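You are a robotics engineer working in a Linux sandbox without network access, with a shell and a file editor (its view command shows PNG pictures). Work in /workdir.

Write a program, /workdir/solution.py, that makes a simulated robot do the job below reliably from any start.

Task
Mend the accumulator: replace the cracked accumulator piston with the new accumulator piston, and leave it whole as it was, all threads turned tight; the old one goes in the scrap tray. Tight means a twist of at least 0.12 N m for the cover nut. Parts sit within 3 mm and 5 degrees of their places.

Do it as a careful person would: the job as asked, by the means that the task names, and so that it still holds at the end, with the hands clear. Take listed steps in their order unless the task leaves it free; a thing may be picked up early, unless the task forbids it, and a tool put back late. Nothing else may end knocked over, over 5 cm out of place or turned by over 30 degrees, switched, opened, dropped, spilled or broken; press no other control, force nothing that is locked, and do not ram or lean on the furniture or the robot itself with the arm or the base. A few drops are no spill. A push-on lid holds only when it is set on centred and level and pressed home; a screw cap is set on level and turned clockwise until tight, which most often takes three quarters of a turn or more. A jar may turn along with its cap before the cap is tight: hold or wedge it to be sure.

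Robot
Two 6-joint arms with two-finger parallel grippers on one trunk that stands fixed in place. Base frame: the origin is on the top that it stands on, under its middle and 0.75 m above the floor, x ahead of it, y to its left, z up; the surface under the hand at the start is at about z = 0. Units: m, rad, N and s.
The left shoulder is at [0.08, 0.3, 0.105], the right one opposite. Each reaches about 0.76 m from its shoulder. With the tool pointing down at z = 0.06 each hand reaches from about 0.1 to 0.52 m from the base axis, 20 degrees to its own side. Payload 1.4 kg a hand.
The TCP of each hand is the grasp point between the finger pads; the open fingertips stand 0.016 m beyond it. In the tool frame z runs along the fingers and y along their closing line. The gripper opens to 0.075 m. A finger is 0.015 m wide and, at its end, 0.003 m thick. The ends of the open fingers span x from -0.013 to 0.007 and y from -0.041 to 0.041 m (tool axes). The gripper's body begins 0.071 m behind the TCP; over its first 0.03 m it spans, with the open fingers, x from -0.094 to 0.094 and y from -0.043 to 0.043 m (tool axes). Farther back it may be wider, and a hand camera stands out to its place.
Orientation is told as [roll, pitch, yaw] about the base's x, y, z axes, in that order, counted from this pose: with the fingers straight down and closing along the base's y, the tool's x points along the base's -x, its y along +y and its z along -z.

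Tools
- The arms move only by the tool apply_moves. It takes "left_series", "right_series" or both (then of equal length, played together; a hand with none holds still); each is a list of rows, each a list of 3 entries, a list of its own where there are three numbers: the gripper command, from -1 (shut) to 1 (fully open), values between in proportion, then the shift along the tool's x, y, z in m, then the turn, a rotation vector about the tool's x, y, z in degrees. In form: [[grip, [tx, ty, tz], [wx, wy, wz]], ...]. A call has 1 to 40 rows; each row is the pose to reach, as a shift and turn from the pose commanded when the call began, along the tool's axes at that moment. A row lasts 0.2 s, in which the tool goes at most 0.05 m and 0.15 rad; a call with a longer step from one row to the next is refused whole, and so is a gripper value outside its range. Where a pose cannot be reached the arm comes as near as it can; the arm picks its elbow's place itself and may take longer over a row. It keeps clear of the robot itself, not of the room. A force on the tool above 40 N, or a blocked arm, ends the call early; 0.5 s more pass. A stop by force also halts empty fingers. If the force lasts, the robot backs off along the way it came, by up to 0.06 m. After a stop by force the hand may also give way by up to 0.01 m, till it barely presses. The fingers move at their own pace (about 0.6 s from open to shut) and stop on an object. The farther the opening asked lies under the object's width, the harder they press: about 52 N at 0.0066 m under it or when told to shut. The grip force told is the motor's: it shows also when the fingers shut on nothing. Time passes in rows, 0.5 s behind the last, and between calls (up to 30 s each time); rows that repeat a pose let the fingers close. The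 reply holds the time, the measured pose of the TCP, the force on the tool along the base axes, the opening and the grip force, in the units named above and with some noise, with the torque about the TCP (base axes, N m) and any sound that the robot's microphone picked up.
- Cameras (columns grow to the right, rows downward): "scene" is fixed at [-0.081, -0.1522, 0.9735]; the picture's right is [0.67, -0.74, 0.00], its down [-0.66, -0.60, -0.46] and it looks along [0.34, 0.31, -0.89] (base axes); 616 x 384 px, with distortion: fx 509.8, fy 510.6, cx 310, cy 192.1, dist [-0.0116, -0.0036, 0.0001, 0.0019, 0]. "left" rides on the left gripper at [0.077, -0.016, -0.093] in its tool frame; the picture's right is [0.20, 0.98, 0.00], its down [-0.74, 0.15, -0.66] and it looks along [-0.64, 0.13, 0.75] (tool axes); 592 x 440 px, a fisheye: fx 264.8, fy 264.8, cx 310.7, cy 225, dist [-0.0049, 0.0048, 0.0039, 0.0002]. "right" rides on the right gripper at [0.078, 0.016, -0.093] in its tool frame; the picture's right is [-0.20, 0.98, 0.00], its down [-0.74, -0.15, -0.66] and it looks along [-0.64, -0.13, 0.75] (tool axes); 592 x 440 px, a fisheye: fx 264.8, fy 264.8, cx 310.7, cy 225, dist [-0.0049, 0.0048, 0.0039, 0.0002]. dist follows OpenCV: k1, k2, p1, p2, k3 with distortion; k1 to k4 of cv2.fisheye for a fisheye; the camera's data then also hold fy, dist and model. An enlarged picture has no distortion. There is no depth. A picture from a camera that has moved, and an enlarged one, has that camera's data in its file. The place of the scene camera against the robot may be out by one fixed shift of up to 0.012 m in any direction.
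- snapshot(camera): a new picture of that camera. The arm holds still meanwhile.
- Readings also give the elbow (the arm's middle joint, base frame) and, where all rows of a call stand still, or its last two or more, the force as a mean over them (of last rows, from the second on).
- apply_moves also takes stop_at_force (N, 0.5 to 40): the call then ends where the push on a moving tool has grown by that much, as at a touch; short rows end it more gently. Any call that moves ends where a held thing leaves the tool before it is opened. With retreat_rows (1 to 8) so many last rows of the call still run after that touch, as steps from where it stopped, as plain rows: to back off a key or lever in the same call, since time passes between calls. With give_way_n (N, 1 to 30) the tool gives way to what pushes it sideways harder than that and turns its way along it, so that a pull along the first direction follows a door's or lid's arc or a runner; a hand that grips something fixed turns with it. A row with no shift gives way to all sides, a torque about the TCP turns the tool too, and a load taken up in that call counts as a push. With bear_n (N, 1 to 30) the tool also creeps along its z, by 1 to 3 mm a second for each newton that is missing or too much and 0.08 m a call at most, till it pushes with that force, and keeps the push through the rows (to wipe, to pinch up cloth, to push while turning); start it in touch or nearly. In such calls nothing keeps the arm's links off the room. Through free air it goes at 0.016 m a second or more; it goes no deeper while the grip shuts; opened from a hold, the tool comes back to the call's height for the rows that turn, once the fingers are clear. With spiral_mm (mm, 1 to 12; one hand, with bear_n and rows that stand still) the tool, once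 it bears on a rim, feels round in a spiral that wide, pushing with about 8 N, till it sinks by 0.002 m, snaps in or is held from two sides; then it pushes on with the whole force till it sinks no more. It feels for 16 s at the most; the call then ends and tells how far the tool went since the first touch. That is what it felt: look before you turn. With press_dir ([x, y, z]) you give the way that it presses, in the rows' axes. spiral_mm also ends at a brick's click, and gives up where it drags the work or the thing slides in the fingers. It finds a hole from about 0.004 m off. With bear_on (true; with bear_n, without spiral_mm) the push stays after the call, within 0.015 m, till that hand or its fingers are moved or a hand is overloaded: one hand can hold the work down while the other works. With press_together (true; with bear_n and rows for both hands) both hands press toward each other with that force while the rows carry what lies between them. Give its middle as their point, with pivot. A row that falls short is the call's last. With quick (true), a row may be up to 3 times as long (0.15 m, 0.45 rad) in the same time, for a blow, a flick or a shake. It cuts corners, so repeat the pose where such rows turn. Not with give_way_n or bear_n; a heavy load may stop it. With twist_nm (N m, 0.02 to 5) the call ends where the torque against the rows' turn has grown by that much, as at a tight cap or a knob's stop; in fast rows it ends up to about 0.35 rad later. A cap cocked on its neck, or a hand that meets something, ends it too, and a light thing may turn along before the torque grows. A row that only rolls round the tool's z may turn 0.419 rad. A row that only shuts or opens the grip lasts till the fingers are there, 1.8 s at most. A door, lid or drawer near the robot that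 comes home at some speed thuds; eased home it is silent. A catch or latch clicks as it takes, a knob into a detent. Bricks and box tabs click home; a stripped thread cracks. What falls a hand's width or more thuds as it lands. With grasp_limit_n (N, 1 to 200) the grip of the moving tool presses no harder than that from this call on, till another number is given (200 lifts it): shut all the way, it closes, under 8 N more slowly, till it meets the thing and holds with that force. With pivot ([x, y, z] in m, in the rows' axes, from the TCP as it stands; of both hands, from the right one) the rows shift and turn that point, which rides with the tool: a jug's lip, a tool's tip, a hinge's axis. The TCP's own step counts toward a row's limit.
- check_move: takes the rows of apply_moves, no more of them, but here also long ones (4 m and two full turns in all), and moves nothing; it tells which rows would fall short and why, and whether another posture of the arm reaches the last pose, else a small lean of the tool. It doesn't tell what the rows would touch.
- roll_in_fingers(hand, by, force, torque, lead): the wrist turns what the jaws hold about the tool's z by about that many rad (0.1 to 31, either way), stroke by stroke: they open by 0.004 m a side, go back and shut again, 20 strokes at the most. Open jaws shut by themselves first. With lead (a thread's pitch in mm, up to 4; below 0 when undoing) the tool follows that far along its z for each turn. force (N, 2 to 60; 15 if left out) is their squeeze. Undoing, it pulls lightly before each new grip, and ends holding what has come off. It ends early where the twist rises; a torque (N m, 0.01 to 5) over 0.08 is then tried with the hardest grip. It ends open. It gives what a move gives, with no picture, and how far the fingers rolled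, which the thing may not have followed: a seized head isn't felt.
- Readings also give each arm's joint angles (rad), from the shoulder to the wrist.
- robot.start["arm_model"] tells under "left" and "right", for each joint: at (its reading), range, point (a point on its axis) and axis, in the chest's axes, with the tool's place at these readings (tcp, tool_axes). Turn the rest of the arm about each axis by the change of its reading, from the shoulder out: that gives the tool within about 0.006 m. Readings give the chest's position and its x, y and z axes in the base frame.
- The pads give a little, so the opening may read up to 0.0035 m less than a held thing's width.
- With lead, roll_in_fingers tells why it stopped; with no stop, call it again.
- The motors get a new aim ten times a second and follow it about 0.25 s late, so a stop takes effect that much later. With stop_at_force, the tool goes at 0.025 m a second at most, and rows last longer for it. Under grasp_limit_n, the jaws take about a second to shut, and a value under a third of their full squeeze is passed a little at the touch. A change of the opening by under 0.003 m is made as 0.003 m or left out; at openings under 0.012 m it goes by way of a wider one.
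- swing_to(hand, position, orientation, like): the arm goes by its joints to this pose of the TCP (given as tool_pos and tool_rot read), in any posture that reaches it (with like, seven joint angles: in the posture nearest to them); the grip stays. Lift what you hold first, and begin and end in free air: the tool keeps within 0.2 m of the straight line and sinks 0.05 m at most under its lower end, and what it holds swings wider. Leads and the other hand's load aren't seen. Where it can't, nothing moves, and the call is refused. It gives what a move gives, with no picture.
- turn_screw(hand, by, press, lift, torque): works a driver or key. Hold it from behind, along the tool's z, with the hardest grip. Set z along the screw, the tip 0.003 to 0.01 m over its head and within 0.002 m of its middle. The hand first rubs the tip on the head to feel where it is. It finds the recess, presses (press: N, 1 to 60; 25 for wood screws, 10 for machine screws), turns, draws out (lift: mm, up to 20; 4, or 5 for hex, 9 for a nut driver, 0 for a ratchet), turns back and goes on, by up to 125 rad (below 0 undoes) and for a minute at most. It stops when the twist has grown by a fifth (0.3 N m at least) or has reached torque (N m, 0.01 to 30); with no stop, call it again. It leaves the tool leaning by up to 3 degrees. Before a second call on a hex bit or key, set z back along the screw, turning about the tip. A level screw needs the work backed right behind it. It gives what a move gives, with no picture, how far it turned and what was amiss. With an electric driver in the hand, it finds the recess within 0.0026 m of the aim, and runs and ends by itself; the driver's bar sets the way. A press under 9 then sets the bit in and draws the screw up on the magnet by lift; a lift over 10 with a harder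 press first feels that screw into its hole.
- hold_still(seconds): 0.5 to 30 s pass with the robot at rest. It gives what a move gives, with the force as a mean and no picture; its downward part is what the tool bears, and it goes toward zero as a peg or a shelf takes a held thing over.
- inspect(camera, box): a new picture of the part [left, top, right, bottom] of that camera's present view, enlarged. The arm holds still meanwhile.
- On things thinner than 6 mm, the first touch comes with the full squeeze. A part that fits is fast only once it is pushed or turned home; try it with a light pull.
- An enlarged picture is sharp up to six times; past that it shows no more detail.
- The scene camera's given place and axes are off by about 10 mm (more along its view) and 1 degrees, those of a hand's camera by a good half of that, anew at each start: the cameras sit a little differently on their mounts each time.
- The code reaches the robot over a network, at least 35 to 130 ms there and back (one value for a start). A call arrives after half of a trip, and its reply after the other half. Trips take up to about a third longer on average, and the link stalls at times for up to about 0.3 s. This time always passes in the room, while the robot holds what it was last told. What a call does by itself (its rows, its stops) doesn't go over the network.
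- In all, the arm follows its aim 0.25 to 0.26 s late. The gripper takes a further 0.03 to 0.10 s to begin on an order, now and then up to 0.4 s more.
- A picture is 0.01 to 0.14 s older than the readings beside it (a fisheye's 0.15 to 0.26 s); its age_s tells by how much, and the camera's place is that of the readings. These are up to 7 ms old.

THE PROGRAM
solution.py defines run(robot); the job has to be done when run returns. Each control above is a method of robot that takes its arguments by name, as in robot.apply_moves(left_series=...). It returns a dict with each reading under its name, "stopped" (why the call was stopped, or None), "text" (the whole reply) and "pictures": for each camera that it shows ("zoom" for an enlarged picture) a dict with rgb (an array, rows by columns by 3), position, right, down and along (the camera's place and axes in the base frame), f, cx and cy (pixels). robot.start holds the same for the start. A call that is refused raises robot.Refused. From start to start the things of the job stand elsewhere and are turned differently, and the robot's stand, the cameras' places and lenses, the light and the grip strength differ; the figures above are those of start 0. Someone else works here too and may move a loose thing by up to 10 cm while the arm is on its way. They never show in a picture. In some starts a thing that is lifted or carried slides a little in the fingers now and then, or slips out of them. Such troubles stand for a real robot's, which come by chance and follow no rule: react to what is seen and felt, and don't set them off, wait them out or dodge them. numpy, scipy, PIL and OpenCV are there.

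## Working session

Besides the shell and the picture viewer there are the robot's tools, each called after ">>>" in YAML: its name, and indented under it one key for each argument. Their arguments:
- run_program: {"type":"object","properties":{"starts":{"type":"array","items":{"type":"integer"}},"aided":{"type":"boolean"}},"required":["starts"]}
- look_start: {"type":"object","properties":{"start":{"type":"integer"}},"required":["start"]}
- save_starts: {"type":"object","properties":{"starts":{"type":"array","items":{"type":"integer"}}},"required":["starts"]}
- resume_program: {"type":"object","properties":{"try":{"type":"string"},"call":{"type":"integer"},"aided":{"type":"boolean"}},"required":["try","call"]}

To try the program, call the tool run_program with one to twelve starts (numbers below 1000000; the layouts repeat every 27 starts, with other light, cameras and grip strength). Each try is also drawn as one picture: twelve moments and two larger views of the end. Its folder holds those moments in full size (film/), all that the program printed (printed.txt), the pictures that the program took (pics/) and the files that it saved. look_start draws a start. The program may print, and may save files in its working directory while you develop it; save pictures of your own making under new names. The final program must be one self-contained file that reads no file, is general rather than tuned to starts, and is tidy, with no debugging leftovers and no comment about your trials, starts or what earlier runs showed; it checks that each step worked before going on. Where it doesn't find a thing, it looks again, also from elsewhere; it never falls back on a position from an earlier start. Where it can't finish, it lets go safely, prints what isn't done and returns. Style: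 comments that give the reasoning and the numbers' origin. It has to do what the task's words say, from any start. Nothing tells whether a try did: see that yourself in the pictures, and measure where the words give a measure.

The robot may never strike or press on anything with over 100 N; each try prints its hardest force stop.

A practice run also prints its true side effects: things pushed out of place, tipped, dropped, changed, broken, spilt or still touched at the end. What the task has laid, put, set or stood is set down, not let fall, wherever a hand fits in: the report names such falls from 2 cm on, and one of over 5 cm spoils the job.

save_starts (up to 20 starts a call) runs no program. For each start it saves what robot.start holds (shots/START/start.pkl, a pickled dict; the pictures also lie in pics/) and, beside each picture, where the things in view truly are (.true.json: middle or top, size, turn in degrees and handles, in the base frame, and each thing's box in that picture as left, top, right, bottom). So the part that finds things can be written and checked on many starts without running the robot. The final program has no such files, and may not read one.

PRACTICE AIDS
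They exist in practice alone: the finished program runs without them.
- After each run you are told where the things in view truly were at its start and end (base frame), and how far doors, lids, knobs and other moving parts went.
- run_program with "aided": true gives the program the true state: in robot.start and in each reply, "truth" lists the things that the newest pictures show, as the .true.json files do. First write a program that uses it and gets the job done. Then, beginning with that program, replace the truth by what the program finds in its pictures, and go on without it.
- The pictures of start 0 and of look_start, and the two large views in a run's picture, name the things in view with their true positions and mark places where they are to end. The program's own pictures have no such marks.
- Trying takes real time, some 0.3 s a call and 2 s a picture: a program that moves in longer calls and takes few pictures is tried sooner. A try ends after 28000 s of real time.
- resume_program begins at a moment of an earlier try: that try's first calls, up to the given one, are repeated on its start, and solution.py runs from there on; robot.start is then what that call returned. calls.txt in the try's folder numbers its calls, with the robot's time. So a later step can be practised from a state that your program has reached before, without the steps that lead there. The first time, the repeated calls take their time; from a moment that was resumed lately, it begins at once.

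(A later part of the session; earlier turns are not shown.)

```bash
cd /workdir && cat src/e_bench.py
```

```text
# ---------------------------------------------------------------- the things, and where they are

TRAVEL = 0.098          # what moves about stays this high: 16 mm over the accumulator's top
TIP, PAD = 0.016, 0.012     # the fingertips, and the middle of a grip, lie this far beyond the TCP
SIDE = 0.45             # the wall is 0.56 m or more to the side, and the gripper reaches 0.1 m from its TCP
CELL = 0.005
# How far a fit may move a thing from its guess: shifts (m), tilts and turn (rad).
STANDING = (0.005, 0.005, 0.003, 0.015, 0.015, 0.15)
LYING = (0.003, 0.003, 0.003, 0.1, 0.1, 0.1)
ASKEW = (0.01, 0.01, 0.01, 0.06, 0.06, 0.06)
SIGHTED = (0.005, 0.005, 0.005, 0.02, 0.02, 0.02)
GRIPPED = (0.0012, 0.0012, 0.003, 0.03, 0.03, 0.08)
SEATED = (0.0006, 0.0006, 0.002, 0.01, 0.01, 0.15)
# Things rate 0.55 to 0.95. Look-alikes rate under 0.3 on the table, and up to 0.65 among the
# accumulator's many edges; an overturned nut rates up to 0.72 as an upright one.
SEEN, PERCHED, SURE = 0.45, 0.7, 0.8


def lies_on_side(T):
    return abs(T[2, 2]) < 0.7


class Thing:
    """A loose thing. It looks the same after a turn by period (0 if it is round).

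    It is taken with the TCP grip above its foot, from that opening, and then reads width. seat is
    its place in the accumulator's frame, and falls are the ways it can lie other than upright.
    """

    def __init__(self, name, shape, tint, period, grip=0.0, opening=0.0, width=(0, 0), seat=None, falls=()):
        self.name, self.shape, self.tint, self.period = name, shape, tint, period
        self.grip, self.opening, self.width, self.seat, self.falls = grip, opening, width, seat, falls
        self.pitch = max(0.0015, 0.08 * shape.radius)       # of a search for it
        self.pose, self.fitted = None, seat is not None     # pose: where it was last seen
        self.level = 0.0                                    # the height of what it lies on

    @property
    def centre(self):
        return put(self.pose, self.shape.middle)

    @property
    def upright(self):
        return self.pose[2, 2] > 0.7

    def turns(self, T):
        """T and its turns on the spot, so close that the outline moves by little more than a search's pitch."""
        period, spot = 2 * np.pi if lies_on_side(T) else self.period, frame(p=put(T, self.shape.middle))
        n = int(np.ceil(period * self.shape.radius / (1.5 * self.pitch)))
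        return [spot @ flat(0, 0, 0, wrap(k * period / n, period)) @ inv(spot) @ T for k in range(n)] or [T]

    def square(self, yaw):
        """The heading nearest to yaw at which the pads lie flat against it."""
        if lies_on_side(self.pose):
            return yaw + wrap(azimuth(self.pose[:3, 2]) - yaw, np.pi)
        if self.shape is NUT:
            return yaw + wrap(azimuth(self.pose[:3, 0]) - yaw, self.period)
        return yaw

    def head_first(self, T):
        """Whether it is a nut that lies with its top where the fingers at T point: they would turn it head down."""
        return self.shape is NUT and lies_on_side(self.pose) and T[:3, 2] @ self.pose[:3, 2] > 0.4

    def grasp(self, yaw, lean):
        """The hand's pose on it. On a fallen part, leaning fingertips end just above the table."""
        if self.upright:
            p = self.pose[:3, 3] + (0, 0, self.grip - PAD)
        else:
            p = np.r_[self.centre[:2], put(self.pose, self.shape.points)[:, 2].min() + 0.0075]
        return stance(p, yaw, lean) @ flat(0, 0, -PAD)


class Bench:
    """What is known of the work place, and the looks that keep it true.

    The accumulator is bolted down, so its pose (base) fixes the frame of all other poses.
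    """

    def __init__(self, robot):
        self.robot, self.hands = robot, [Hand(robot, "left"), Hand(robot, "right")]
        self.main = self.hand = self.hands[0]       # the arm for the accumulator, and the one now at work
        self.base, self.leaflets = None, []
        # The grips leave the fingertips 3 to 4 mm above whatever lies round each fitted part. The
        # widths are the parts' own, less up to 3.5 mm for the pads; a nut may be held by its flange.
        self.nuts = [Thing("cover nut", NUT, brass, np.pi / 3, 0.0205, 0.028, (0.0128, 0.0195), flat(*c, DECK),
                           [NUT.tipped(np.pi), NUT.tipped(1.75, np.pi / 6)]) for c in circle(STUD_R, 3)]
        self.cover = Thing("cover", COVER, grey, THIRD, 0.027, 0.056, (0.034, 0.040), flat(0, 0, SEAT))
        self.spring = Thing("spring", SPRING, brass, 0, 0.028, 0.044, (0.020, 0.026), flat(0, 0, SPRING_Z),
                            [SPRING.tipped(np.pi / 2)])
        self.old, self.new = (Thing(name, PISTON, tint, 0, 0.043, 0.040, (0.0128, 0.0175), flat(0, 0, PISTON_Z))
                              for name, tint in (("cracked piston", brown), ("new piston", white)))
        self.new.fitted = False
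        self.tray = Thing("scrap tray", TRAY, scarlet, np.pi)
        self.things = self.nuts + [self.cover, self.spring, self.old, self.new, self.tray]
        # The thing in the fingers, and its pose in the tool's frame: when it was gripped, and now.
        self.load, self.gripped, self.held = None, None, None
        # The table in cells of 5 mm, those seen to be bare or behind paper, and where parts are to be laid.
        self.cells = (lattice((0.3, 0.6, 0), CELL) + (0.3, 0, 0)).reshape(121, 241, 3)
        self.bare, self.paper = np.zeros((2, 121, 241), np.uint8)
        self.places = {}

    @property
    def body(self):
        return CLOSED_BODY if self.cover.fitted else OPEN_BODY

    def solids(self, *but):
        """Shape and pose of all that stands about, save the things named."""
        solids = [(t.shape, t.pose) for t in self.things if t not in (self.load, *but)]
        solids += [(OPEN_BODY, self.base)] * (OPEN_BODY not in but) + [(LEAFLET, T) for T in self.leaflets]
        return [(shape, T) for shape, T in solids if T is not None]

    def clearance(self, T, opening, *but):
        """How near the hand at T comes to what stands about."""
        points = put(T, hand_points(opening))
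        return min(shape.distance(put(inv(at), points)).min() for shape, at in self.solids(*but))

    def leeway(self, poses):
        """How near hand and load come to a leaflet, the only thing that they cannot pass over."""
        points = hand_points(FULL)
        if self.load:
            points = np.r_[points, put(self.held, self.load.shape.points)]
        return min((LEAFLET.distance(put(inv(at) @ T, points)).min() for at in self.leaflets for T in poses), default=1)

    def dress(self, view, *but):
        """Tells a hand camera's view where it is and what stands in its way."""
        pose = self.hand.pose
        view.pose, view.blockers = pose @ self.hand.mount, self.solids(*but) + [(make_fingers(self.hand.width), pose)]
        if self.load and self.load not in but:
            view.blockers.append((self.load.shape, pose @ self.held))
        return view

    # ---- the accumulator

    def discover(self, p):
        """The pose at which a hand that is still degrees off sees the accumulator near p, and its rating."""
        hand, but = self.hand, (OPEN_BODY, self.cover, *self.nuts)
        yaws = np.arange(60) * np.pi / 30 if self.base is None else yaw_of(self.base) + np.array([-0.1, 0, 0.1])
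        shifts = np.concatenate([lattice((0.16, 0.16, 0), 0.005) + (0, 0, z) for z in (-0.02, 0, 0.02)])
        seen, rating = search(self.dress(hand.look(p, 0.3), *but), self.body, [flat(*p, yaw) for yaw in yaws],
                              shifts, 0.005, ASKEW, tries=4)
        note("discover", rating, seen)  #D
        view = self.dress(hand.look(put(seen, (0, 0, 0.04)), 0.1), *but)
        thirds = [seen @ flat(0, 0, 0, k * THIRD) for k in range(3)]
        if self.base is None:
            seen = thirds[rate(view, PLATE, thirds, lattice([0.004] * 3, 0.002), 0.003).max(1).argmax()]
        return search(view, self.body, [seen], lattice([0.009] * 3, 0.003), 0.003, ASKEW)

    def anchor(self, sights):
        """Takes the least offsets of the joints (some 0.03 rad) that make the sights agree and stand level.

        Each sight is the joints' readings and the accumulator's pose in the tool's frame. Those of
        the first arm also fix where the accumulator is taken to be.
        """
        hand, first = self.hand, not any(hand.ready for hand in self.hands)
        seen = hand.pose @ sights[-1][1]
        base = flat(*seen[:2, 3], 0, yaw_of(seen)) if first else self.base

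        def moved(x):
            return base @ flat(x[6], x[7], 0, x[8]) if first else base

        def misfit(x):
            misses = [gap(inv(moved(x)) @ hand.chain.tool(q + x[:6]) @ T) for q, T in sights]
            return np.r_[(misses / np.repeat([0.001, 0.005], 3)).ravel(), x[:6] / 0.03, x[6:]]

        x = least_squares(misfit, np.zeros(9), x_scale=0.01, loss="soft_l1").x      # one poor sight must not rule
        hand.offset, self.base = x[:6], moved(x)
        for thing in self.things:
            if thing.fitted and first:
                thing.pose = self.base @ thing.seat
        say("   offsets", x[:6].round(3), mm(self.base), "misfit", misfit(x)[:-9].round(1))  #D

    def sight(self):
        """Looks at the accumulator, and corrects by it where the hand is and how it holds its load."""
        for _ in range(2):
            view = self.hand.look(put(self.base, (0, 0, 0.05)), 0.075)
            self.dress(view, OPEN_BODY, *[self.cover] * self.cover.fitted)
            for span, pitch, tries, enough in ((0.005, 0.0025, 1, 0.55), (0.027, 0.003, 3, 0.45)):
                shifts = lattice([span] * 3, pitch)
                seen, rating = search(view, self.body, [self.base], shifts, pitch, SIGHTED, tries=tries)
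                note("sight", rating, inv(self.base) @ seen)  #D
                # Hand and load hide up to half of it, so only the rest is judged.
                if HIDDEN + (rating - HIDDEN) / max(view.share(self.body, seen), 0.35) > enough:
                    self.hand.correct(self.base @ inv(seen))
                    if self.load:
                        self.measure(view)
                    return view
        raise Stuck("the accumulator cannot be made out")

    # ---- the parts

    def measure(self, view):
        """Finds the load in the fingers anew: it may have been pushed in a little, or slid out to their tips."""
        pose, load = self.hand.pose, self.load
        within = 2 * load.shape.middle[2] - (load.grip - TIP)
        shifts = np.outer(np.arange(-0.006, within + 0.004, 0.001), (0, 0, -1))
        self.dress(view, load)
        seen, rating = search(view, load.shape, [pose @ self.gripped], shifts, 0.0015, GRIPPED, tries=2)
        note("held " + load.name, rating, inv(pose) @ seen @ frame(DOWN))  #D
        if rating > 0.35 and view.share(load.shape, seen) > 0.4:
            self.held = inv(pose) @ seen

    def at_seat(self, view, thing):
        """Whether the picture shows a part in its seat, or a nut on its stud; notes its pose if so."""
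        rise = (FREE - DECK) * (thing in self.nuts)
        guess = self.base @ raised(thing.seat, rise / 2)
        tint, shape = brass if thing.tint is brass else None, {PISTON: STEM, COVER: BOSS}.get(thing.shape, thing.shape)
        seen, rating = search(self.dress(view, thing), shape, thing.turns(guess) if tint else [guess],
                              lattice((0, 0, rise / 2 + 0.001), 0.001), 0.001, SEATED, tint, False, 2)
        note("seat " + thing.name, rating, inv(self.base @ thing.seat) @ seen)  #D
        off = gap(inv(guess) @ seen)
        if rating < SEEN or np.linalg.norm(off[:2]) > 0.003 or abs(off[2]) > rise / 2 + 0.0025:
            return False
        thing.pose = seen
        return True

    def match(self, view, thing, guess, span, level):
        """The pose and rating of a thing that lies as in guess, but turned and moved by up to span."""
        seen, rating = search(view, thing.shape, thing.turns(guess), lattice((span, span, 0), thing.pitch),
                              thing.pitch, LYING if lies_on_side(guess) else STANDING, thing.tint, level == 0)
        note("spot %s %.0f" % (thing.name, span * 1000), rating, seen)  #D
        twins = [T for shape, T in self.solids(thing) if shape is thing.shape]
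        return seen, rating * all(apart(T, seen) > thing.shape.radius for T in twins)

    def spot(self, thing, span):
        """Takes a close look at a thing: whether it is within span of where it last was. Notes its pose."""
        before, view = thing.centre, self.hand.look(thing.centre, thing.shape.radius + 0.035)
        seen, rating = self.match(self.dress(view, thing), thing, thing.pose, span, thing.level)
        if rating > SEEN:
            thing.pose = seen
        return rating > SEEN and np.linalg.norm((thing.centre - before)[:2]) < span

    def seek(self, view, thing, around, span, levels):
        """Whether the picture shows a thing near a point, lying in any way on one of those levels. Notes its pose."""
        best = least = PERCHED if any(levels) else SEEN
        yaw = 0 if thing.pose is None else yaw_of(thing.pose)
        self.dress(view, thing)
        for rest, level in product((np.eye(4), *thing.falls), levels):
            if best < SURE:
                seen, rating = self.match(view, thing, flat(*around[:2], level, yaw) @ rest, span, level)
                if rating > best:
                    best, thing.pose, thing.level = rating, seen, level
        return best > least

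    # ---- the table

    def chart(self, view):
        """Notes the cells that a picture shows as bare table (its own grey, without edges), and as paper."""
        eye, colours = view.pose[:3, 3], view.colours()
        near = np.linalg.norm(self.cells - eye, axis=2) < 2.2 * eye[2]      # flatter rays are too coarse
        near[near] = self.dress(view).shows(self.cells[near], 0.004)
        edges = cv2.blur(np.sqrt((view.gx ** 2 + view.gy ** 2).mean(2)), (7, 7))
        uv = view.pixel(self.cells[near])[None]
        self.bare[near] = (sample(bare(*colours), uv) > 0.5)[0] & (sample(edges, uv) < 0.035)[0]
        self.paper[near] = sample(colours[0], uv)[0] > 1.8

    def find_leaflets(self):
        """A leaflet's foot is a straight line of 0.42 m, with bare table before it and paper behind.

        A wall's foot passes for one too, which does no harm.
        """
        grid, paper = lattice((0.5, 0.8, 0), CELL).reshape(201, -1, 3), self.paper.copy()

        def index(points):
            return (points - self.cells[0, 0])[..., 1::-1] / CELL + 1

        def best(T):
            def at(mask, depth):
                return sample(np.pad(mask, 1).astype(np.float32), index(put(T, grid + (depth, 0, 0))))

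            edge = (at(paper, 0.005) - at(paper, -0.005)) * at(self.bare, -0.025)
            length = cv2.blur(edge - at(self.bare, 0.005) - at(self.bare, 0.04), (85, 1)) * 85 * CELL
            return length.max(), T @ frame(p=grid.reshape(-1, 3)[length.argmax()])

        self.leaflets = []
        for _ in range(4):
            length, T = max((best(flat(0.3, 0, 0, yaw)) for yaw in np.arange(-1.1, 1.1, 0.02)), key=lambda b: b[0])
            say("leaflet %.2f" % length, mm(T))  #D
            if length < 0.12:       # no other pale thing is as long
                return
            self.leaflets.append(T)
            face = index(put(T, np.c_[box(-0.03, 0.3, -0.24, 0.24), np.zeros(4)])) - 1
            cv2.fillConvexPoly(paper, face.astype(np.int32), 0)

    def margins(self, thing, places):
        """For each cell, the room that would be left round a part laid there and round the fingers."""
        cells, grid = self.cells.reshape(-1, 3), cv2.medianBlur(self.bare, 3)       # single cells are only stains
        free = cv2.distanceTransform(np.pad(grid, 1), cv2.DIST_L2, 5)[1:-1, 1:-1].ravel() * CELL
        # The open fingers take 28 mm, and the hand widens upward, so beside tall things it takes more.
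        free = free - max(thing.shape.radius, 0.028)
        for shape, T in self.solids(thing) + [(t.shape, T) for t, T in places.items()]:
            if shape in (TRAY, LEAFLET):
                gaps = shape.distance(put(inv(T), cells))
            else:
                gaps = np.linalg.norm(cells[:, :2] - T[:2, 3], axis=1) - shape.radius
            free = np.minimum(free, gaps - max(thing.shape.radius, 0.043 if shape in (OPEN_BODY, LEAFLET) else 0.028))
        return free

    def plan(self, things, wanted, hands):
        """Gives parts places that these hands reach, with up to the margin wanted; returns the least margin.

        A place lies near the accumulator, and if it can where the fingers still get at the part,
        straight down, after someone has moved it by 10 cm. The margin is also kept from the end of
        the arm's reach. The largest part chooses first.
        """
        cells = self.cells.reshape(-1, 3)
        x, y, _ = cells.T
        spans = np.array([np.linalg.norm(cells[:, :2] - hand.chain.base, axis=1) for hand in hands])
        usable = ((spans > 0.18) & (spans < 0.465 - wanted)).all(0) & (x > 0.13) & (np.abs(y) < SIDE)
        awkward = np.maximum(np.abs(spans - 0.29) - 0.05, 0).max(0) + np.maximum(0.2 - x, 0)
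        cost = np.linalg.norm(cells - self.base[:3, 3], axis=1) + 8 * awkward
        for most in np.arange(wanted, 0.001, -0.006):
            places, least = {t: T for t, T in self.places.items() if t not in things}, most
            for thing in sorted(things, key=lambda t: -t.shape.radius):
                margins = np.where(usable, self.margins(thing, places), -1).clip(max=most)
                best = (cost - 40 * margins).argmin()       # 1 mm of margin is worth a detour of 4 cm
                places[thing], least = frame(p=cells[best]), min(least, margins[best])
            if least > 0.4 * most:
                self.places = places
                say("plan %.3f" % least, [(T[:2, 3] * 1000).round().tolist() for T in places.values()])  #D
                return least
        return 0
```

```bash
cd /workdir && cat src/a_geom.py src/b_shapes.py
```

```text
"""Mends the accumulator: swaps its cracked piston for the new one, and closes it again.

The order is the leaflet's, first backward and then forward: nuts, cover, narrow spring, piston. The
wide spring under the piston stays where it is. Each part is stood on a free place of the bench.

The arms' readings are millimetres and degrees off, while the fits allow about 1 mm. So everything
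is done by a hand's own camera, which matches outline models of the parts to the edges in its
pictures. Its place is measured against the fingers, and the hand's against the accumulator.
"""
from contextlib import suppress
from itertools import product

import cv2
import numpy as np
from scipy.optimize import least_squares
from scipy.spatial import ConvexHull
from scipy.spatial.transform import Rotation as Rot

# ---------------------------------------------------------------- poses (4 x 4, m and rad)

DOWN = np.diag([-1.0, 1.0, -1.0])       # the tool's axes with the fingers straight down
THIRD = 2 * np.pi / 3


def frame(R=np.eye(3), p=(0, 0, 0)):
    T = np.eye(4)
    T[:3, :3], T[:3, 3] = R, p
    return T


def turn(x, y, z):
    return Rot.from_rotvec([x, y, z]).as_matrix()


def flat(x, y, z=0.0, yaw=0.0):
    return frame(turn(0, 0, yaw), (x, y, z))


def inv(T):
    return frame(T[:3, :3].T, -T[:3, :3].T @ T[:3, 3])


def put(T, points):
    return np.asarray(points) @ T[:3, :3].T + T[:3, 3]


def step(x):
    """The pose of a shift and a rotation vector; gap() is its inverse."""
    return frame(turn(*x[3:]), x[:3])


def gap(T):
    return np.r_[T[:3, 3], Rot.from_matrix(T[:3, :3]).as_rotvec()]


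def unit(v):
    return v / np.maximum(np.linalg.norm(v, axis=-1, keepdims=True), 1e-12)


def wrap(angle, period=2 * np.pi):
    return (angle + period / 2) % period - period / 2


def raised(T, dz):
    return flat(0, 0, dz) @ T


def yaw_of(T):
    return np.arctan2(T[1, 0] - T[0, 1], T[0, 0] + T[1, 1])


def heading(T):
    """Where a hand faces: its camera looks that way and the fingers widen toward it."""
    return yaw_of(T @ frame(DOWN))


def azimuth(v):
    return np.arctan2(v[1], v[0])


def stance(p, yaw, lean=0.0):
    """A hand at p, facing yaw, with the fingers leaning forward from straight down."""
    return frame(turn(0, 0, yaw) @ turn(0, -lean, 0) @ DOWN, p)


def apart(A, B):
    return np.linalg.norm(A[:2, 3] - B[:2, 3])


def circle(r, n=24, at=(0, 0), phase=0.0):
    a = phase + np.arange(n) * 2 * np.pi / n
    return np.c_[np.cos(a), np.sin(a)] * r + at


def box(x0, x1, y0, y1):
    return np.array([(x0, y0), (x1, y0), (x1, y1), (x0, y1)])


def lattice(span, pitch):
    """Shifts that fill +-span along each axis."""
    axes = [np.arange(-int(s / pitch), int(s / pitch) + 1) * pitch for s in span]
    return np.stack(np.meshgrid(*axes, indexing="ij"), -1).reshape(-1, 3)

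# ---------------------------------------------------------------- outline models


class Shape:
    """The edges that a thing shows in a picture, and the convex solids that hide edges."""

    def __init__(self, slack=0.0001):
        self.points, self.tangents = np.zeros((0, 3)), np.zeros((0, 3))
        self.solids, self.rods, self.slack = [], [], slack      # slack: how far its size may be off

    def _mark(self, points, tangents):
        self.points, self.tangents = np.r_[self.points, points], np.r_[self.tangents, tangents]
        return self

    def line(self, a, b, n):
        a, b = np.array(a, float), np.array(b, float)
        return self._mark(a + (b - a) * ((np.arange(n) + 0.5) / n)[:, None], np.tile(unit(b - a), (n, 1)))

    def loop(self, corners, z, pitch):
        for a, b in zip(corners, np.roll(corners, 1, 0)):
            self.line(np.r_[a, z], np.r_[b, z], max(2, int(np.linalg.norm(b - a) / pitch)))
        return self

    def arc(self, r, z, n, at=(0, 0), span=(0, 2 * np.pi)):
        a = span[0] + (np.arange(n) + 0.5) / n * (span[1] - span[0])
        return self._mark(np.c_[r * np.cos(a) + at[0], r * np.sin(a) + at[1], np.full(n, z)],
                          np.c_[-np.sin(a), np.cos(a), np.zeros(n)])

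    def prism(self, corners, z0, z1):
        side = unit(np.roll(corners, -1, 0) - corners)
        normal = np.c_[side[:, 1], -side[:, 0], np.zeros(len(side))]
        walls = np.c_[normal, (normal[:, :2] * corners).sum(1)]
        self.solids.append(np.r_[walls, [[0, 0, 1, z1], [0, 0, -1, -z0]]])
        return self

    def hull(self, points):
        self.solids.append(np.unique(ConvexHull(points).equations.round(7), axis=0) * [1, 1, 1, -1])
        return self

    def rod(self, r, z0, z1, n, at=(0, 0)):
        """An upright cylinder, whose two side edges depend on where it is seen from."""
        self.rods.append((np.array(at), r, z0, z1, n))
        return self.prism(circle(r, 20, at), z0, z1)

    def add(self, other, T=np.eye(4), edges=True):
        if edges:
            self._mark(put(T, other.points), other.tangents @ T[:3, :3].T)
            self.rods += [(put(T, np.r_[c, 0])[:2], r, z0 + T[2, 3], z1 + T[2, 3], n)
                          for c, r, z0, z1, n in other.rods]
        for planes in other.solids:
            normal = planes[:, :3] @ T[:3, :3].T
            self.solids.append(np.c_[normal, planes[:, 3] + normal @ T[:3, 3]])
        return self

    @property
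    def middle(self):
        return np.array([0, 0, (self.points[:, 2].min() + self.points[:, 2].max()) / 2])

    @property
    def radius(self):
        return np.linalg.norm(self.points[:, :2], axis=1).max()

    def tipped(self, tilt, spin=0.0):
        """Its pose when it is tipped toward x and lies on z = 0, with its middle over the origin."""
        R = turn(0, tilt, 0) @ turn(0, 0, spin)
        return frame(R, np.r_[-(R @ self.middle)[:2], -(self.points @ R[2]).min()])

    def distance(self, points):
        """About how far each point lies outside the solids."""
        return np.min([(points @ planes[:, :3].T - planes[:, 3]).max(1) for planes in self.solids], axis=0)

    def edges(self, eye):
        """The edge points and their tangents that are in sight from eye."""
        sides = Shape()._mark(self.points, self.tangents)
        for c, r, z0, z1, n in self.rods:
            d = eye[:2] - c
            half = np.arccos(min(1, r / max(np.linalg.norm(d), 1e-6)))
            for a in np.arctan2(d[1], d[0]) + np.array([half, -half]):
                xy = c + r * np.array([np.cos(a), np.sin(a)])
                sides.line(np.r_[xy, z0], np.r_[xy, z1], n)
        seen = ~self.hides(eye, sides.points)
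        return sides.points[seen], sides.tangents[seen]

    def hides(self, eye, points, grow=-0.0002):
        """Which rays from eye to the points pass through a solid, grown by so much."""
        hidden = np.zeros(len(points), bool)
        for planes in self.solids:
            rate = (points - eye) @ planes[:, :3].T
            t = (planes[:, 3] + grow - planes[:, :3] @ eye) / np.where(np.abs(rate) < 1e-12, 1e-12, rate)
            enter, leave = np.where(rate < 0, t, 0).max(1), np.where(rate >= 0, t, 1).min(1)
            hidden |= np.maximum(enter, 0) < np.minimum(leave, 1)
        return hidden


# The parts' sizes were measured from hand-camera pictures. The accumulator's frame has its origin
# on the table under the bore, and x toward the stud opposite the label. Each loose part has its
# origin in the middle of its foot.
STUD_R, STUD_TOP = 0.053, 0.072         # the studs' circle and their tops
SEAT, DECK = 0.052, 0.059               # the cover lies on SEAT, the nuts on DECK
FREE = 0.067                            # a nut's foot leaves the thread here, and still sits on the stud's plain tip
PISTON_Z, SPRING_Z = 0.028, 0.046       # the feet of the fitted piston and of the spring on it
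TRAY_FLOOR = 0.004


def lobed(shape, z0, z1):
    """Adds the three-eared plate that body and cover have in common."""
    a = np.linspace(-1.41, 1.41, 9)
    tip, root = np.c_[STUD_R + 0.012 * np.cos(a), 0.012 * np.sin(a)], np.array([0.0326, 0.0153])
    ear = Shape().prism(np.r_[[root * [1, -1]], tip, [root]], z0, z1)
    for z in (z0, z1):
        ear.line(np.r_[root * [1, -1], z], np.r_[tip[0], z], 10).line(np.r_[root, z], np.r_[tip[-1], z], 10)
        ear.arc(0.012, z, 14, (STUD_R, 0), (a[0], a[-1]))
        if z == z1 or z == 0:
            ear.arc(0.036, z, 16, span=(0.44, THIRD - 0.44))
    for k in range(3):
        shape.add(ear, flat(0, 0, 0, k * THIRD))
    return shape.prism(circle(0.036), z0, z1)


def make_plate():
    plate = box(-0.045, 0.045, -0.05, 0.05)
    shape = Shape().prism(plate, 0, 0.0049).loop(plate, 0.0049, 0.004)
    shape.loop(box(-0.0438, -0.0351, -0.028, 0.028), 0.0061, 0.0025)        # the label
    for bolt in box(-0.036, 0.036, -0.041, 0.041):
        shape.arc(0.0065, 0.0068, 12, bolt).prism(circle(0.0048, 8, bolt), 0, 0.0105)
    return shape


def make_body():
    shape = make_plate().prism(circle(0.036), 0, SEAT)
    for c in circle(STUD_R, 3):
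        shape.arc(0.003, STUD_TOP, 12, c).rod(0.004, SEAT, STUD_TOP - 0.001, 6, c)
    return lobed(shape, 0.042, SEAT)


def make_boss():
    shape = Shape().rod(0.019, 0.007, 0.028, 6).prism(circle(0.017), 0.02, 0.030)
    return shape.arc(0.017, 0.030, 40).arc(0.019, 0.028, 30).arc(0.019, 0.0071, 30)


def make_cover(holes):
    shape = lobed(make_boss(), 0, 0.007)
    for c in circle(STUD_R, 3) if holes else ():
        shape.arc(0.0046, 0.007, 16, c)
    return shape


def make_nut():
    corners = circle(0.0088, 6)
    shape = Shape().prism(corners, 0, 0.0109).loop(corners, 0.0109, 0.0015)
    for c in corners:
        shape.line(np.r_[c, 0.002], np.r_[c, 0.0109], 4)
    shape.prism(circle(0.009), 0.0005, 0.0013).arc(0.0095, 0.0003, 30)     # the flange
    return shape.arc(0.0042, 0.0109, 20).arc(0.0044, 0, 20)


def make_stem():
    shape = Shape().rod(0.008, 0.025, 0.042, 10).prism(circle(0.006), 0.04, 0.044)
    return shape.arc(0.008, 0.042, 20).arc(0.006, 0.044, 20)


def make_piston():
    shape = make_stem().rod(0.0275, 0, 0.018, 4).prism(circle(0.008), 0.018, 0.03)
    return shape.arc(0.0275, 0.018, 70).arc(0.0275, 0.001, 30)


def make_spring():
    shape = Shape(0.0003).rod(0.0115, 0.001, 0.028, 14)         # coils make a rough outline
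    return shape.arc(0.0117, 0.028, 36).arc(0.0087, 0.028, 28).arc(0.0116, 0.002, 30).arc(0.0087, 0.001, 28)


def make_tray():
    shape = Shape().prism(box(-0.064, 0.064, -0.049, 0.049), 0, TRAY_FLOOR)
    for k in range(4):
        a, b = (0.065, 0.05) if k % 2 else (0.05, 0.065)
        wall = Shape().prism(box(0.006 - a, a - 0.006, b - 0.004, b - 0.001), 0, 0.027)
        wall.line((0.01 - a, b, 0.027), (a - 0.01, b, 0.027), 24)
        wall.arc(0.01, 0.027, 4, (a - 0.01, b - 0.01), (0, np.pi / 2))
        shape.add(wall, flat(0, 0, 0, (k + 1) * np.pi / 2))
    return shape


def make_fingers(width):
    """Both fingers at that opening, in the tool's frame."""
    shape = Shape()
    for side in (1, -1):
        def corner(x, y, z):
            return np.array([x, side * (width / 2 + y), z])

        def part(p, q, u0, u1, n):
            shape.line(p + (q - p) * u0, p + (q - p) * u1, n)

        near, far = corner(0.0066, -0.0002, 0.016), corner(-0.0065, -0.0002, 0.016)
        slope, root = corner(-0.0377, 0.0012, -0.020), corner(0.0075, 0.002, -0.06)
        tip, knee = corner(0.0066, 0.0027, 0.016), corner(0.0061, 0.0077, -0.0101)
        shoulder = corner(0.0063, 0.020, -0.040)
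        part(near, far, 0.15, 0.8, 8)
        part(far, slope, 0.08, 1, 22)
        part(tip, knee, 0.1, 0.95, 14)
        part(knee, shoulder, 0.05, 1, 22)
        part(near, tip, 0.3, 0.7, 2)
        shape.hull([near, far, 2 * slope - far, root, tip, knee, corner(-0.0065, 0.002, 0.016),
                    corner(-0.06, 0.005, -0.056), corner(0.006, 0.0077, -0.06)])
        shape.hull([knee, knee + 1.7 * (shoulder - knee), root, corner(0.006, 0.002, -0.01),
                    corner(-0.04, 0.003, -0.06), corner(-0.04, 0.025, -0.06)])
    return shape


def hand_points(width):
    """Points on the fingers' outer edges and on the underside of the gripper's body (its given span)."""
    u = np.linspace(0, 1, 9)[:, None]
    edges = [(1 - u) * (x0, width / 2 + 0.003, 0.016) + u * (x1, width / 2 + 0.025, -0.056)
             for x0, x1 in ((0.007, 0.007), (-0.007, -0.069))]
    body = lattice((0.094, 0.047, 0), 0.0155) + (0, 0, -0.071)
    return np.concatenate(edges + [edge * (1, -1, 1) for edge in edges] + [body])


COVER, NUT, PISTON, SPRING, TRAY = make_cover(True), make_nut(), make_piston(), make_spring(), make_tray()
STEM, BOSS = make_stem(), make_boss()                                       # what tells a fitted piston or cover
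OPEN_BODY = make_body().arc(0.0294, SEAT, 60)                               # with the bore's chamfer
CLOSED_BODY = make_body().add(make_cover(False), flat(0, 0, SEAT))
PLATE = make_plate().add(CLOSED_BODY, edges=False)                          # all that tells the three ears apart
# A leaflet is a board 0.42 m wide that leans back by 30 degrees from its foot, where its origin is.
# This solid is about 1 cm larger, since its foot is found only that well.
LEAFLET = Shape().hull([(x, y, z) for x, z in ((-0.01, 0), (0.15, 0.277), (0.2, 0)) for y in (-0.22, 0.22)])
```

```bash
cd /workdir && cat src/c_vision.py
```

```text
# ---------------------------------------------------------------- finding outlines in pictures

HIDDEN = 0.25           # the rating of what is out of sight, which speaks neither for nor against


class View:
    """An enlarged picture with its gradients. pose is the camera's; blockers (shape, pose) hide what is behind."""

    def __init__(self, picture, pose):
        self.rgb, self.f = picture["rgb"], picture["f"]
        self.centre, self.size = np.array([picture["cx"], picture["cy"]]), np.array(self.rgb.shape[1::-1])
        self.pose, self.blockers, self.maps = pose, [], {}
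        self.smooth = cv2.GaussianBlur(self.rgb.astype(np.float32), (0, 0), 0.8)
        light = self.smooth.mean(2)
        self.level = np.percentile(light, 40)       # the table is the commonest thing, and a dark one
        table = np.median(self.smooth[np.abs(light - self.level) <= 0.2 * self.level], axis=0) + 4
        self.cast = table / table.mean()
        # Contrast is taken against the local brightness, so that edges in shadow count alike.
        level = 32 * (cv2.blur(light, (31, 31))[..., None] + 25)
        self.gx, self.gy = cv2.Scharr(self.smooth, -1, 1, 0) / level, cv2.Scharr(self.smooth, -1, 0, 1) / level

    def pixel(self, points):
        p = (points - self.pose[:3, 3]) @ self.pose[:3, :3]
        return self.f * p[..., :2] / np.maximum(p[..., 2:], 1e-3) + self.centre

    def shows(self, points, grow=0.0006):
        uv = self.pixel(points)
        seen = (uv > 3).all(-1) & (uv < self.size - 4).all(-1)
        for shape, T in self.blockers:
            seen &= ~shape.hides(put(inv(T), self.pose[:3, 3]), put(inv(T), points), grow)
        return seen

    def outline(self, shape, T):
        """The edge points (the shape's own frame) that face the camera, their pixels and normals."""
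        points, tangents = shape.edges(put(np.linalg.inv(T), self.pose[:3, 3]))
        uv = self.pixel(put(T, points))
        return points, uv, unit(self.pixel(put(T, points + 1e-4 * tangents)) - uv)[:, ::-1] * [1, -1]

    def share(self, shape, T):
        """How much of that outline nothing hides."""
        return self.shows(put(T, self.outline(shape, T)[0])).mean()

    def colours(self):
        """Brightness, redness and yellowness against the table's grey, which takes out light and cast."""
        r, g, b = np.moveaxis((self.smooth + 4) / (self.level + 4) / self.cast, 2, 0)
        return (r + g + b) / 3, (r - g) / (r + g + b), (g - b) / (r + g + b)

    def edge_maps(self, slack):
        """For eight directions, how surely such an edge passes within slack pixels."""
        if slack in self.maps:
            return list(self.maps[slack])
        maps = self.maps.setdefault(slack, [])
        disc = cv2.getStructuringElement(cv2.MORPH_ELLIPSE, (2 * round(slack) + 1,) * 2)
        for angle in np.arange(8) * np.pi / 8:
            c, s = float(np.cos(angle)), float(np.sin(angle))
            across, along = self.gx * c + self.gy * s, self.gy * c - self.gx * s
            edge = np.maximum(np.sqrt((across ** 2).mean(2)) - 2 * np.sqrt((along ** 2).mean(2)), 0) ** 2
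            maps.append(cv2.GaussianBlur(cv2.dilate(edge / (edge + 0.025 ** 2), disc), (0, 0), 0.7 * slack))
        return list(maps)


def camera_pose(picture):
    U, _, V = np.linalg.svd(np.array([picture["right"], picture["down"], picture["along"]]).T)
    return frame(U @ V, picture["position"])


def sample(image, uv):
    return cv2.remap(image, uv.astype(np.float32), None, cv2.INTER_LINEAR, borderMode=cv2.BORDER_REPLICATE)


def above(value, limit, softness):
    return np.clip(0.5 + (value - limit) / (2 * softness), 0, 1)


# How well a pixel's brightness, redness and yellowness suit each material (0 to 1).
def grey(light, red, yellow):
    return above(0.06, np.hypot(red, yellow), 0.025)


def bare(light, red, yellow):
    return grey(light, red, yellow) * above(2.0, light, 0.25)


def white(light, red, yellow):
    return grey(light, red, yellow) * above(light, 1.35, 0.2)


def brass(light, red, yellow):
    return above(yellow, 0.07, 0.03) * above(yellow, 0.8 * red, 0.03)


def brown(light, red, yellow):
    return above(red + yellow, 0.07, 0.03) * above(0.3, red, 0.05)


def scarlet(light, red, yellow):
    return above(red, 0.15, 0.06) * above(0.07, yellow, 0.04)


def rate(view, shape, poses, shifts, pitch, tint=None, alone=True):
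    """How much the picture looks like the shape (0 to 1), for each of the poses and each shift.

    The outline has to lie on edges. With a tint, the inside must also have that colour, and round a
    thing that stands alone there must be bare table, which rules out the leaflet's prints of it.
    """
    middle = poses[0][:3, 3] + shifts.mean(0)
    distance = np.linalg.norm(middle - view.pose[:3, 3])
    maps = view.edge_maps(max(1.0, round(pitch * view.f / distance) / 2))
    if tint:
        colours = view.colours()
        maps += [tint(*colours), bare(*colours)]
    u, v = np.meshgrid(*(np.arange(4, n, 8) for n in view.size))
    rays = np.c_[(np.c_[u.ravel(), v.ravel()] - view.centre) / view.f, np.ones(u.size)] @ view.pose[:3, :3].T
    reach = (put(poses[0], shape.middle)[2] - view.pose[2, 3]) / np.minimum(rays[:, 2:], -0.05)
    seen = view.shows(view.pose[:3, 3] + rays * np.abs(reach), 0.001).reshape(u.shape)
    seen = cv2.resize(seen.astype(np.uint8), tuple(view.size), interpolation=cv2.INTER_NEAREST)
    maps = np.pad(np.where(seen, np.array(maps), HIDDEN), ((0, 0), (1, 1), (1, 1)), constant_values=HIDDEN)

    scores = np.zeros((len(poses), len(shifts)))
    # Which edges show is worked out once for all the shifts within about 13 degrees of view.
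    cells = np.unique(np.round((shifts - shifts.mean(0)) / (0.23 * distance)), axis=0, return_inverse=True)[1].ravel()
    for cell in range(cells.max() + 1):
        some = shifts[cells == cell]

        def mean(layer, points):
            uv = np.clip(view.pixel(points + some[:, None]) + 1.5, 0, view.size + 1).astype(int)
            return maps[layer, uv[..., 1], uv[..., 0]].mean(1) if len(points) else 0.0

        for k, T in enumerate(poses):
            there = frame(p=some.mean(0)) @ T
            points, _, normal = view.outline(shape, there)
            few = slice(None, None, 1 + len(points) // 150)
            sector = np.round(np.arctan2(normal[:, 1], normal[:, 0]) / np.pi * 8).astype(int) % 8
            score = mean(sector[few], put(T, points[few]))
            if tint:
                spokes, eye = points[few][::2] - shape.middle, put(inv(there), view.pose[:3, 3])
                rim = shape.middle + 1.1 * spokes + 0.003 * unit(spokes)
                rim = rim[~shape.hides(eye, eye + 2 * (rim - eye), 0.0015)]
                score = score * np.minimum(mean(8, put(T, shape.middle + 0.75 * spokes)) / 0.6, 1)
                score = score * (np.minimum(mean(9, put(T, rim)) / 0.6, 1) if alone else 1)
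            scores[k, cells == cell] = score
    return scores


def peaks(view, uv, normal, reach, keep=5):
    """Along each normal, the offsets (px) and strengths of the strongest edges within reach."""
    offsets, along = np.arange(-reach, reach + 1.0), normal[:, ::-1] * [1, -1]
    slope = 0
    for k in (-1.5, 0, 1.5):
        at = uv[:, None] + offsets[None, :, None] * normal[:, None] + k * along[:, None]
        slope = slope + (sample(view.gx, at) * normal[:, None, :1] + sample(view.gy, at) * normal[:, None, 1:]) / 3
    edge = np.sqrt((slope ** 2).mean(2))
    left, mid, right = edge[:, :-2], edge[:, 1:-1], edge[:, 2:]
    top = np.where((mid > left) & (mid >= right), mid, 0)
    best = np.argsort(-top, 1)[:, :keep]
    vertex = (0.5 * (left - right) / np.minimum(left - 2 * mid + right, -1e-9)).clip(-0.5, 0.5)
    return offsets[1:-1][best] + np.take_along_axis(vertex, best, 1), np.take_along_axis(top, best, 1)


def pull(offsets, strengths, now, width):
    """Where the nearby edges draw each point to, and how surely (0 to 1)."""
    weight = strengths / (strengths + 0.03) * np.exp(-0.5 * ((offsets - now[:, None]) / width) ** 2)
    total = weight.sum(1)
    return (weight * offsets).sum(1) / (total + 1e-9), total / (total + 0.1)


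def fit(terms, T, sigma, first=None, widths=(5, 3.5, 2.5, 1.5, 1, 0.7)):
    """Moves a pose T till the outlines of terms (view, shape) lie on edges.

    sigma says how far it may go (shifts and turns in the shape's own axes), first is a better guess
    to begin from, and the catch narrows through widths (px). Gives the pose and the share of the
    outline that lies on a clear edge.
    """
    # The size is a seventh unknown: it is all that one picture tells of distance, and must not count for too much.
    sigma = np.r_[sigma, terms[0][1].slack / terms[0][1].radius]
    x = np.zeros(7) if first is None else np.r_[gap(inv(T) @ first), 0]

    def pose(x):
        return T @ step(x[:6]) @ np.diag([1 + x[6]] * 3 + [1])

    for width in widths:
        marks = []
        for view, shape in terms:
            outline = view.outline(shape, pose(x))
            seen = view.shows(put(pose(x), outline[0]))
            if seen.sum() < 12:
                return T, 0.0
            marks.append((view, *(part[seen] for part in outline)))
        found = [peaks(view, uv, normal, int(3 * width + 3)) for view, _, uv, normal in marks]
        offsets, strengths = (np.concatenate(part) for part in zip(*found))

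        def moved(x):
            at = pose(x)
            return np.concatenate([((view.pixel(put(at, points)) - uv) * normal).sum(1)
                                   for view, points, uv, normal in marks])

        J = np.array([(moved(x + 1e-6 * e) - moved(x)) / 1e-6 for e in np.eye(7)]).T
        for _ in range(8):
            now = moved(x)
            aim, weight = pull(offsets, strengths, now, width)
            weight = weight / (2 * width + 1) ** 2
            x = x + np.linalg.solve(J.T @ (J * weight[:, None]) + np.diag(sigma ** -2),
                                    J.T @ (weight * (aim - now)) - x / sigma ** 2)
    near = np.abs(offsets - moved(x)[:, None]) < 1.5
    return T @ step(x[:6]), ((strengths * near).max(1) > 0.025).mean()


def search(view, shape, poses, shifts, pitch, sigma, tint=None, alone=True, tries=3):
    """The best of all poses and shifts, fitted: its pose and its rating."""
    scores = rate(view, shape, poses, shifts, pitch, tint, alone)
    found = []
    for _ in range(tries):
        k, n = np.unravel_index(scores.argmax(), scores.shape)
        T, _ = fit([(view, shape)], frame(p=shifts[n]) @ poses[k], sigma)
        found.append((T, rate(view, shape, [T], np.zeros((1, 3)), 0.001, tint, alone)[0, 0]))
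        alike = [np.linalg.norm(gap(inv(poses[k]) @ P)[3:]) < 0.25 for P in poses]
        scores[np.ix_(alike, np.linalg.norm(shifts - shifts[n], axis=1) < 2.5 * pitch)] = 0
    return max(found, key=lambda result: result[1])
```

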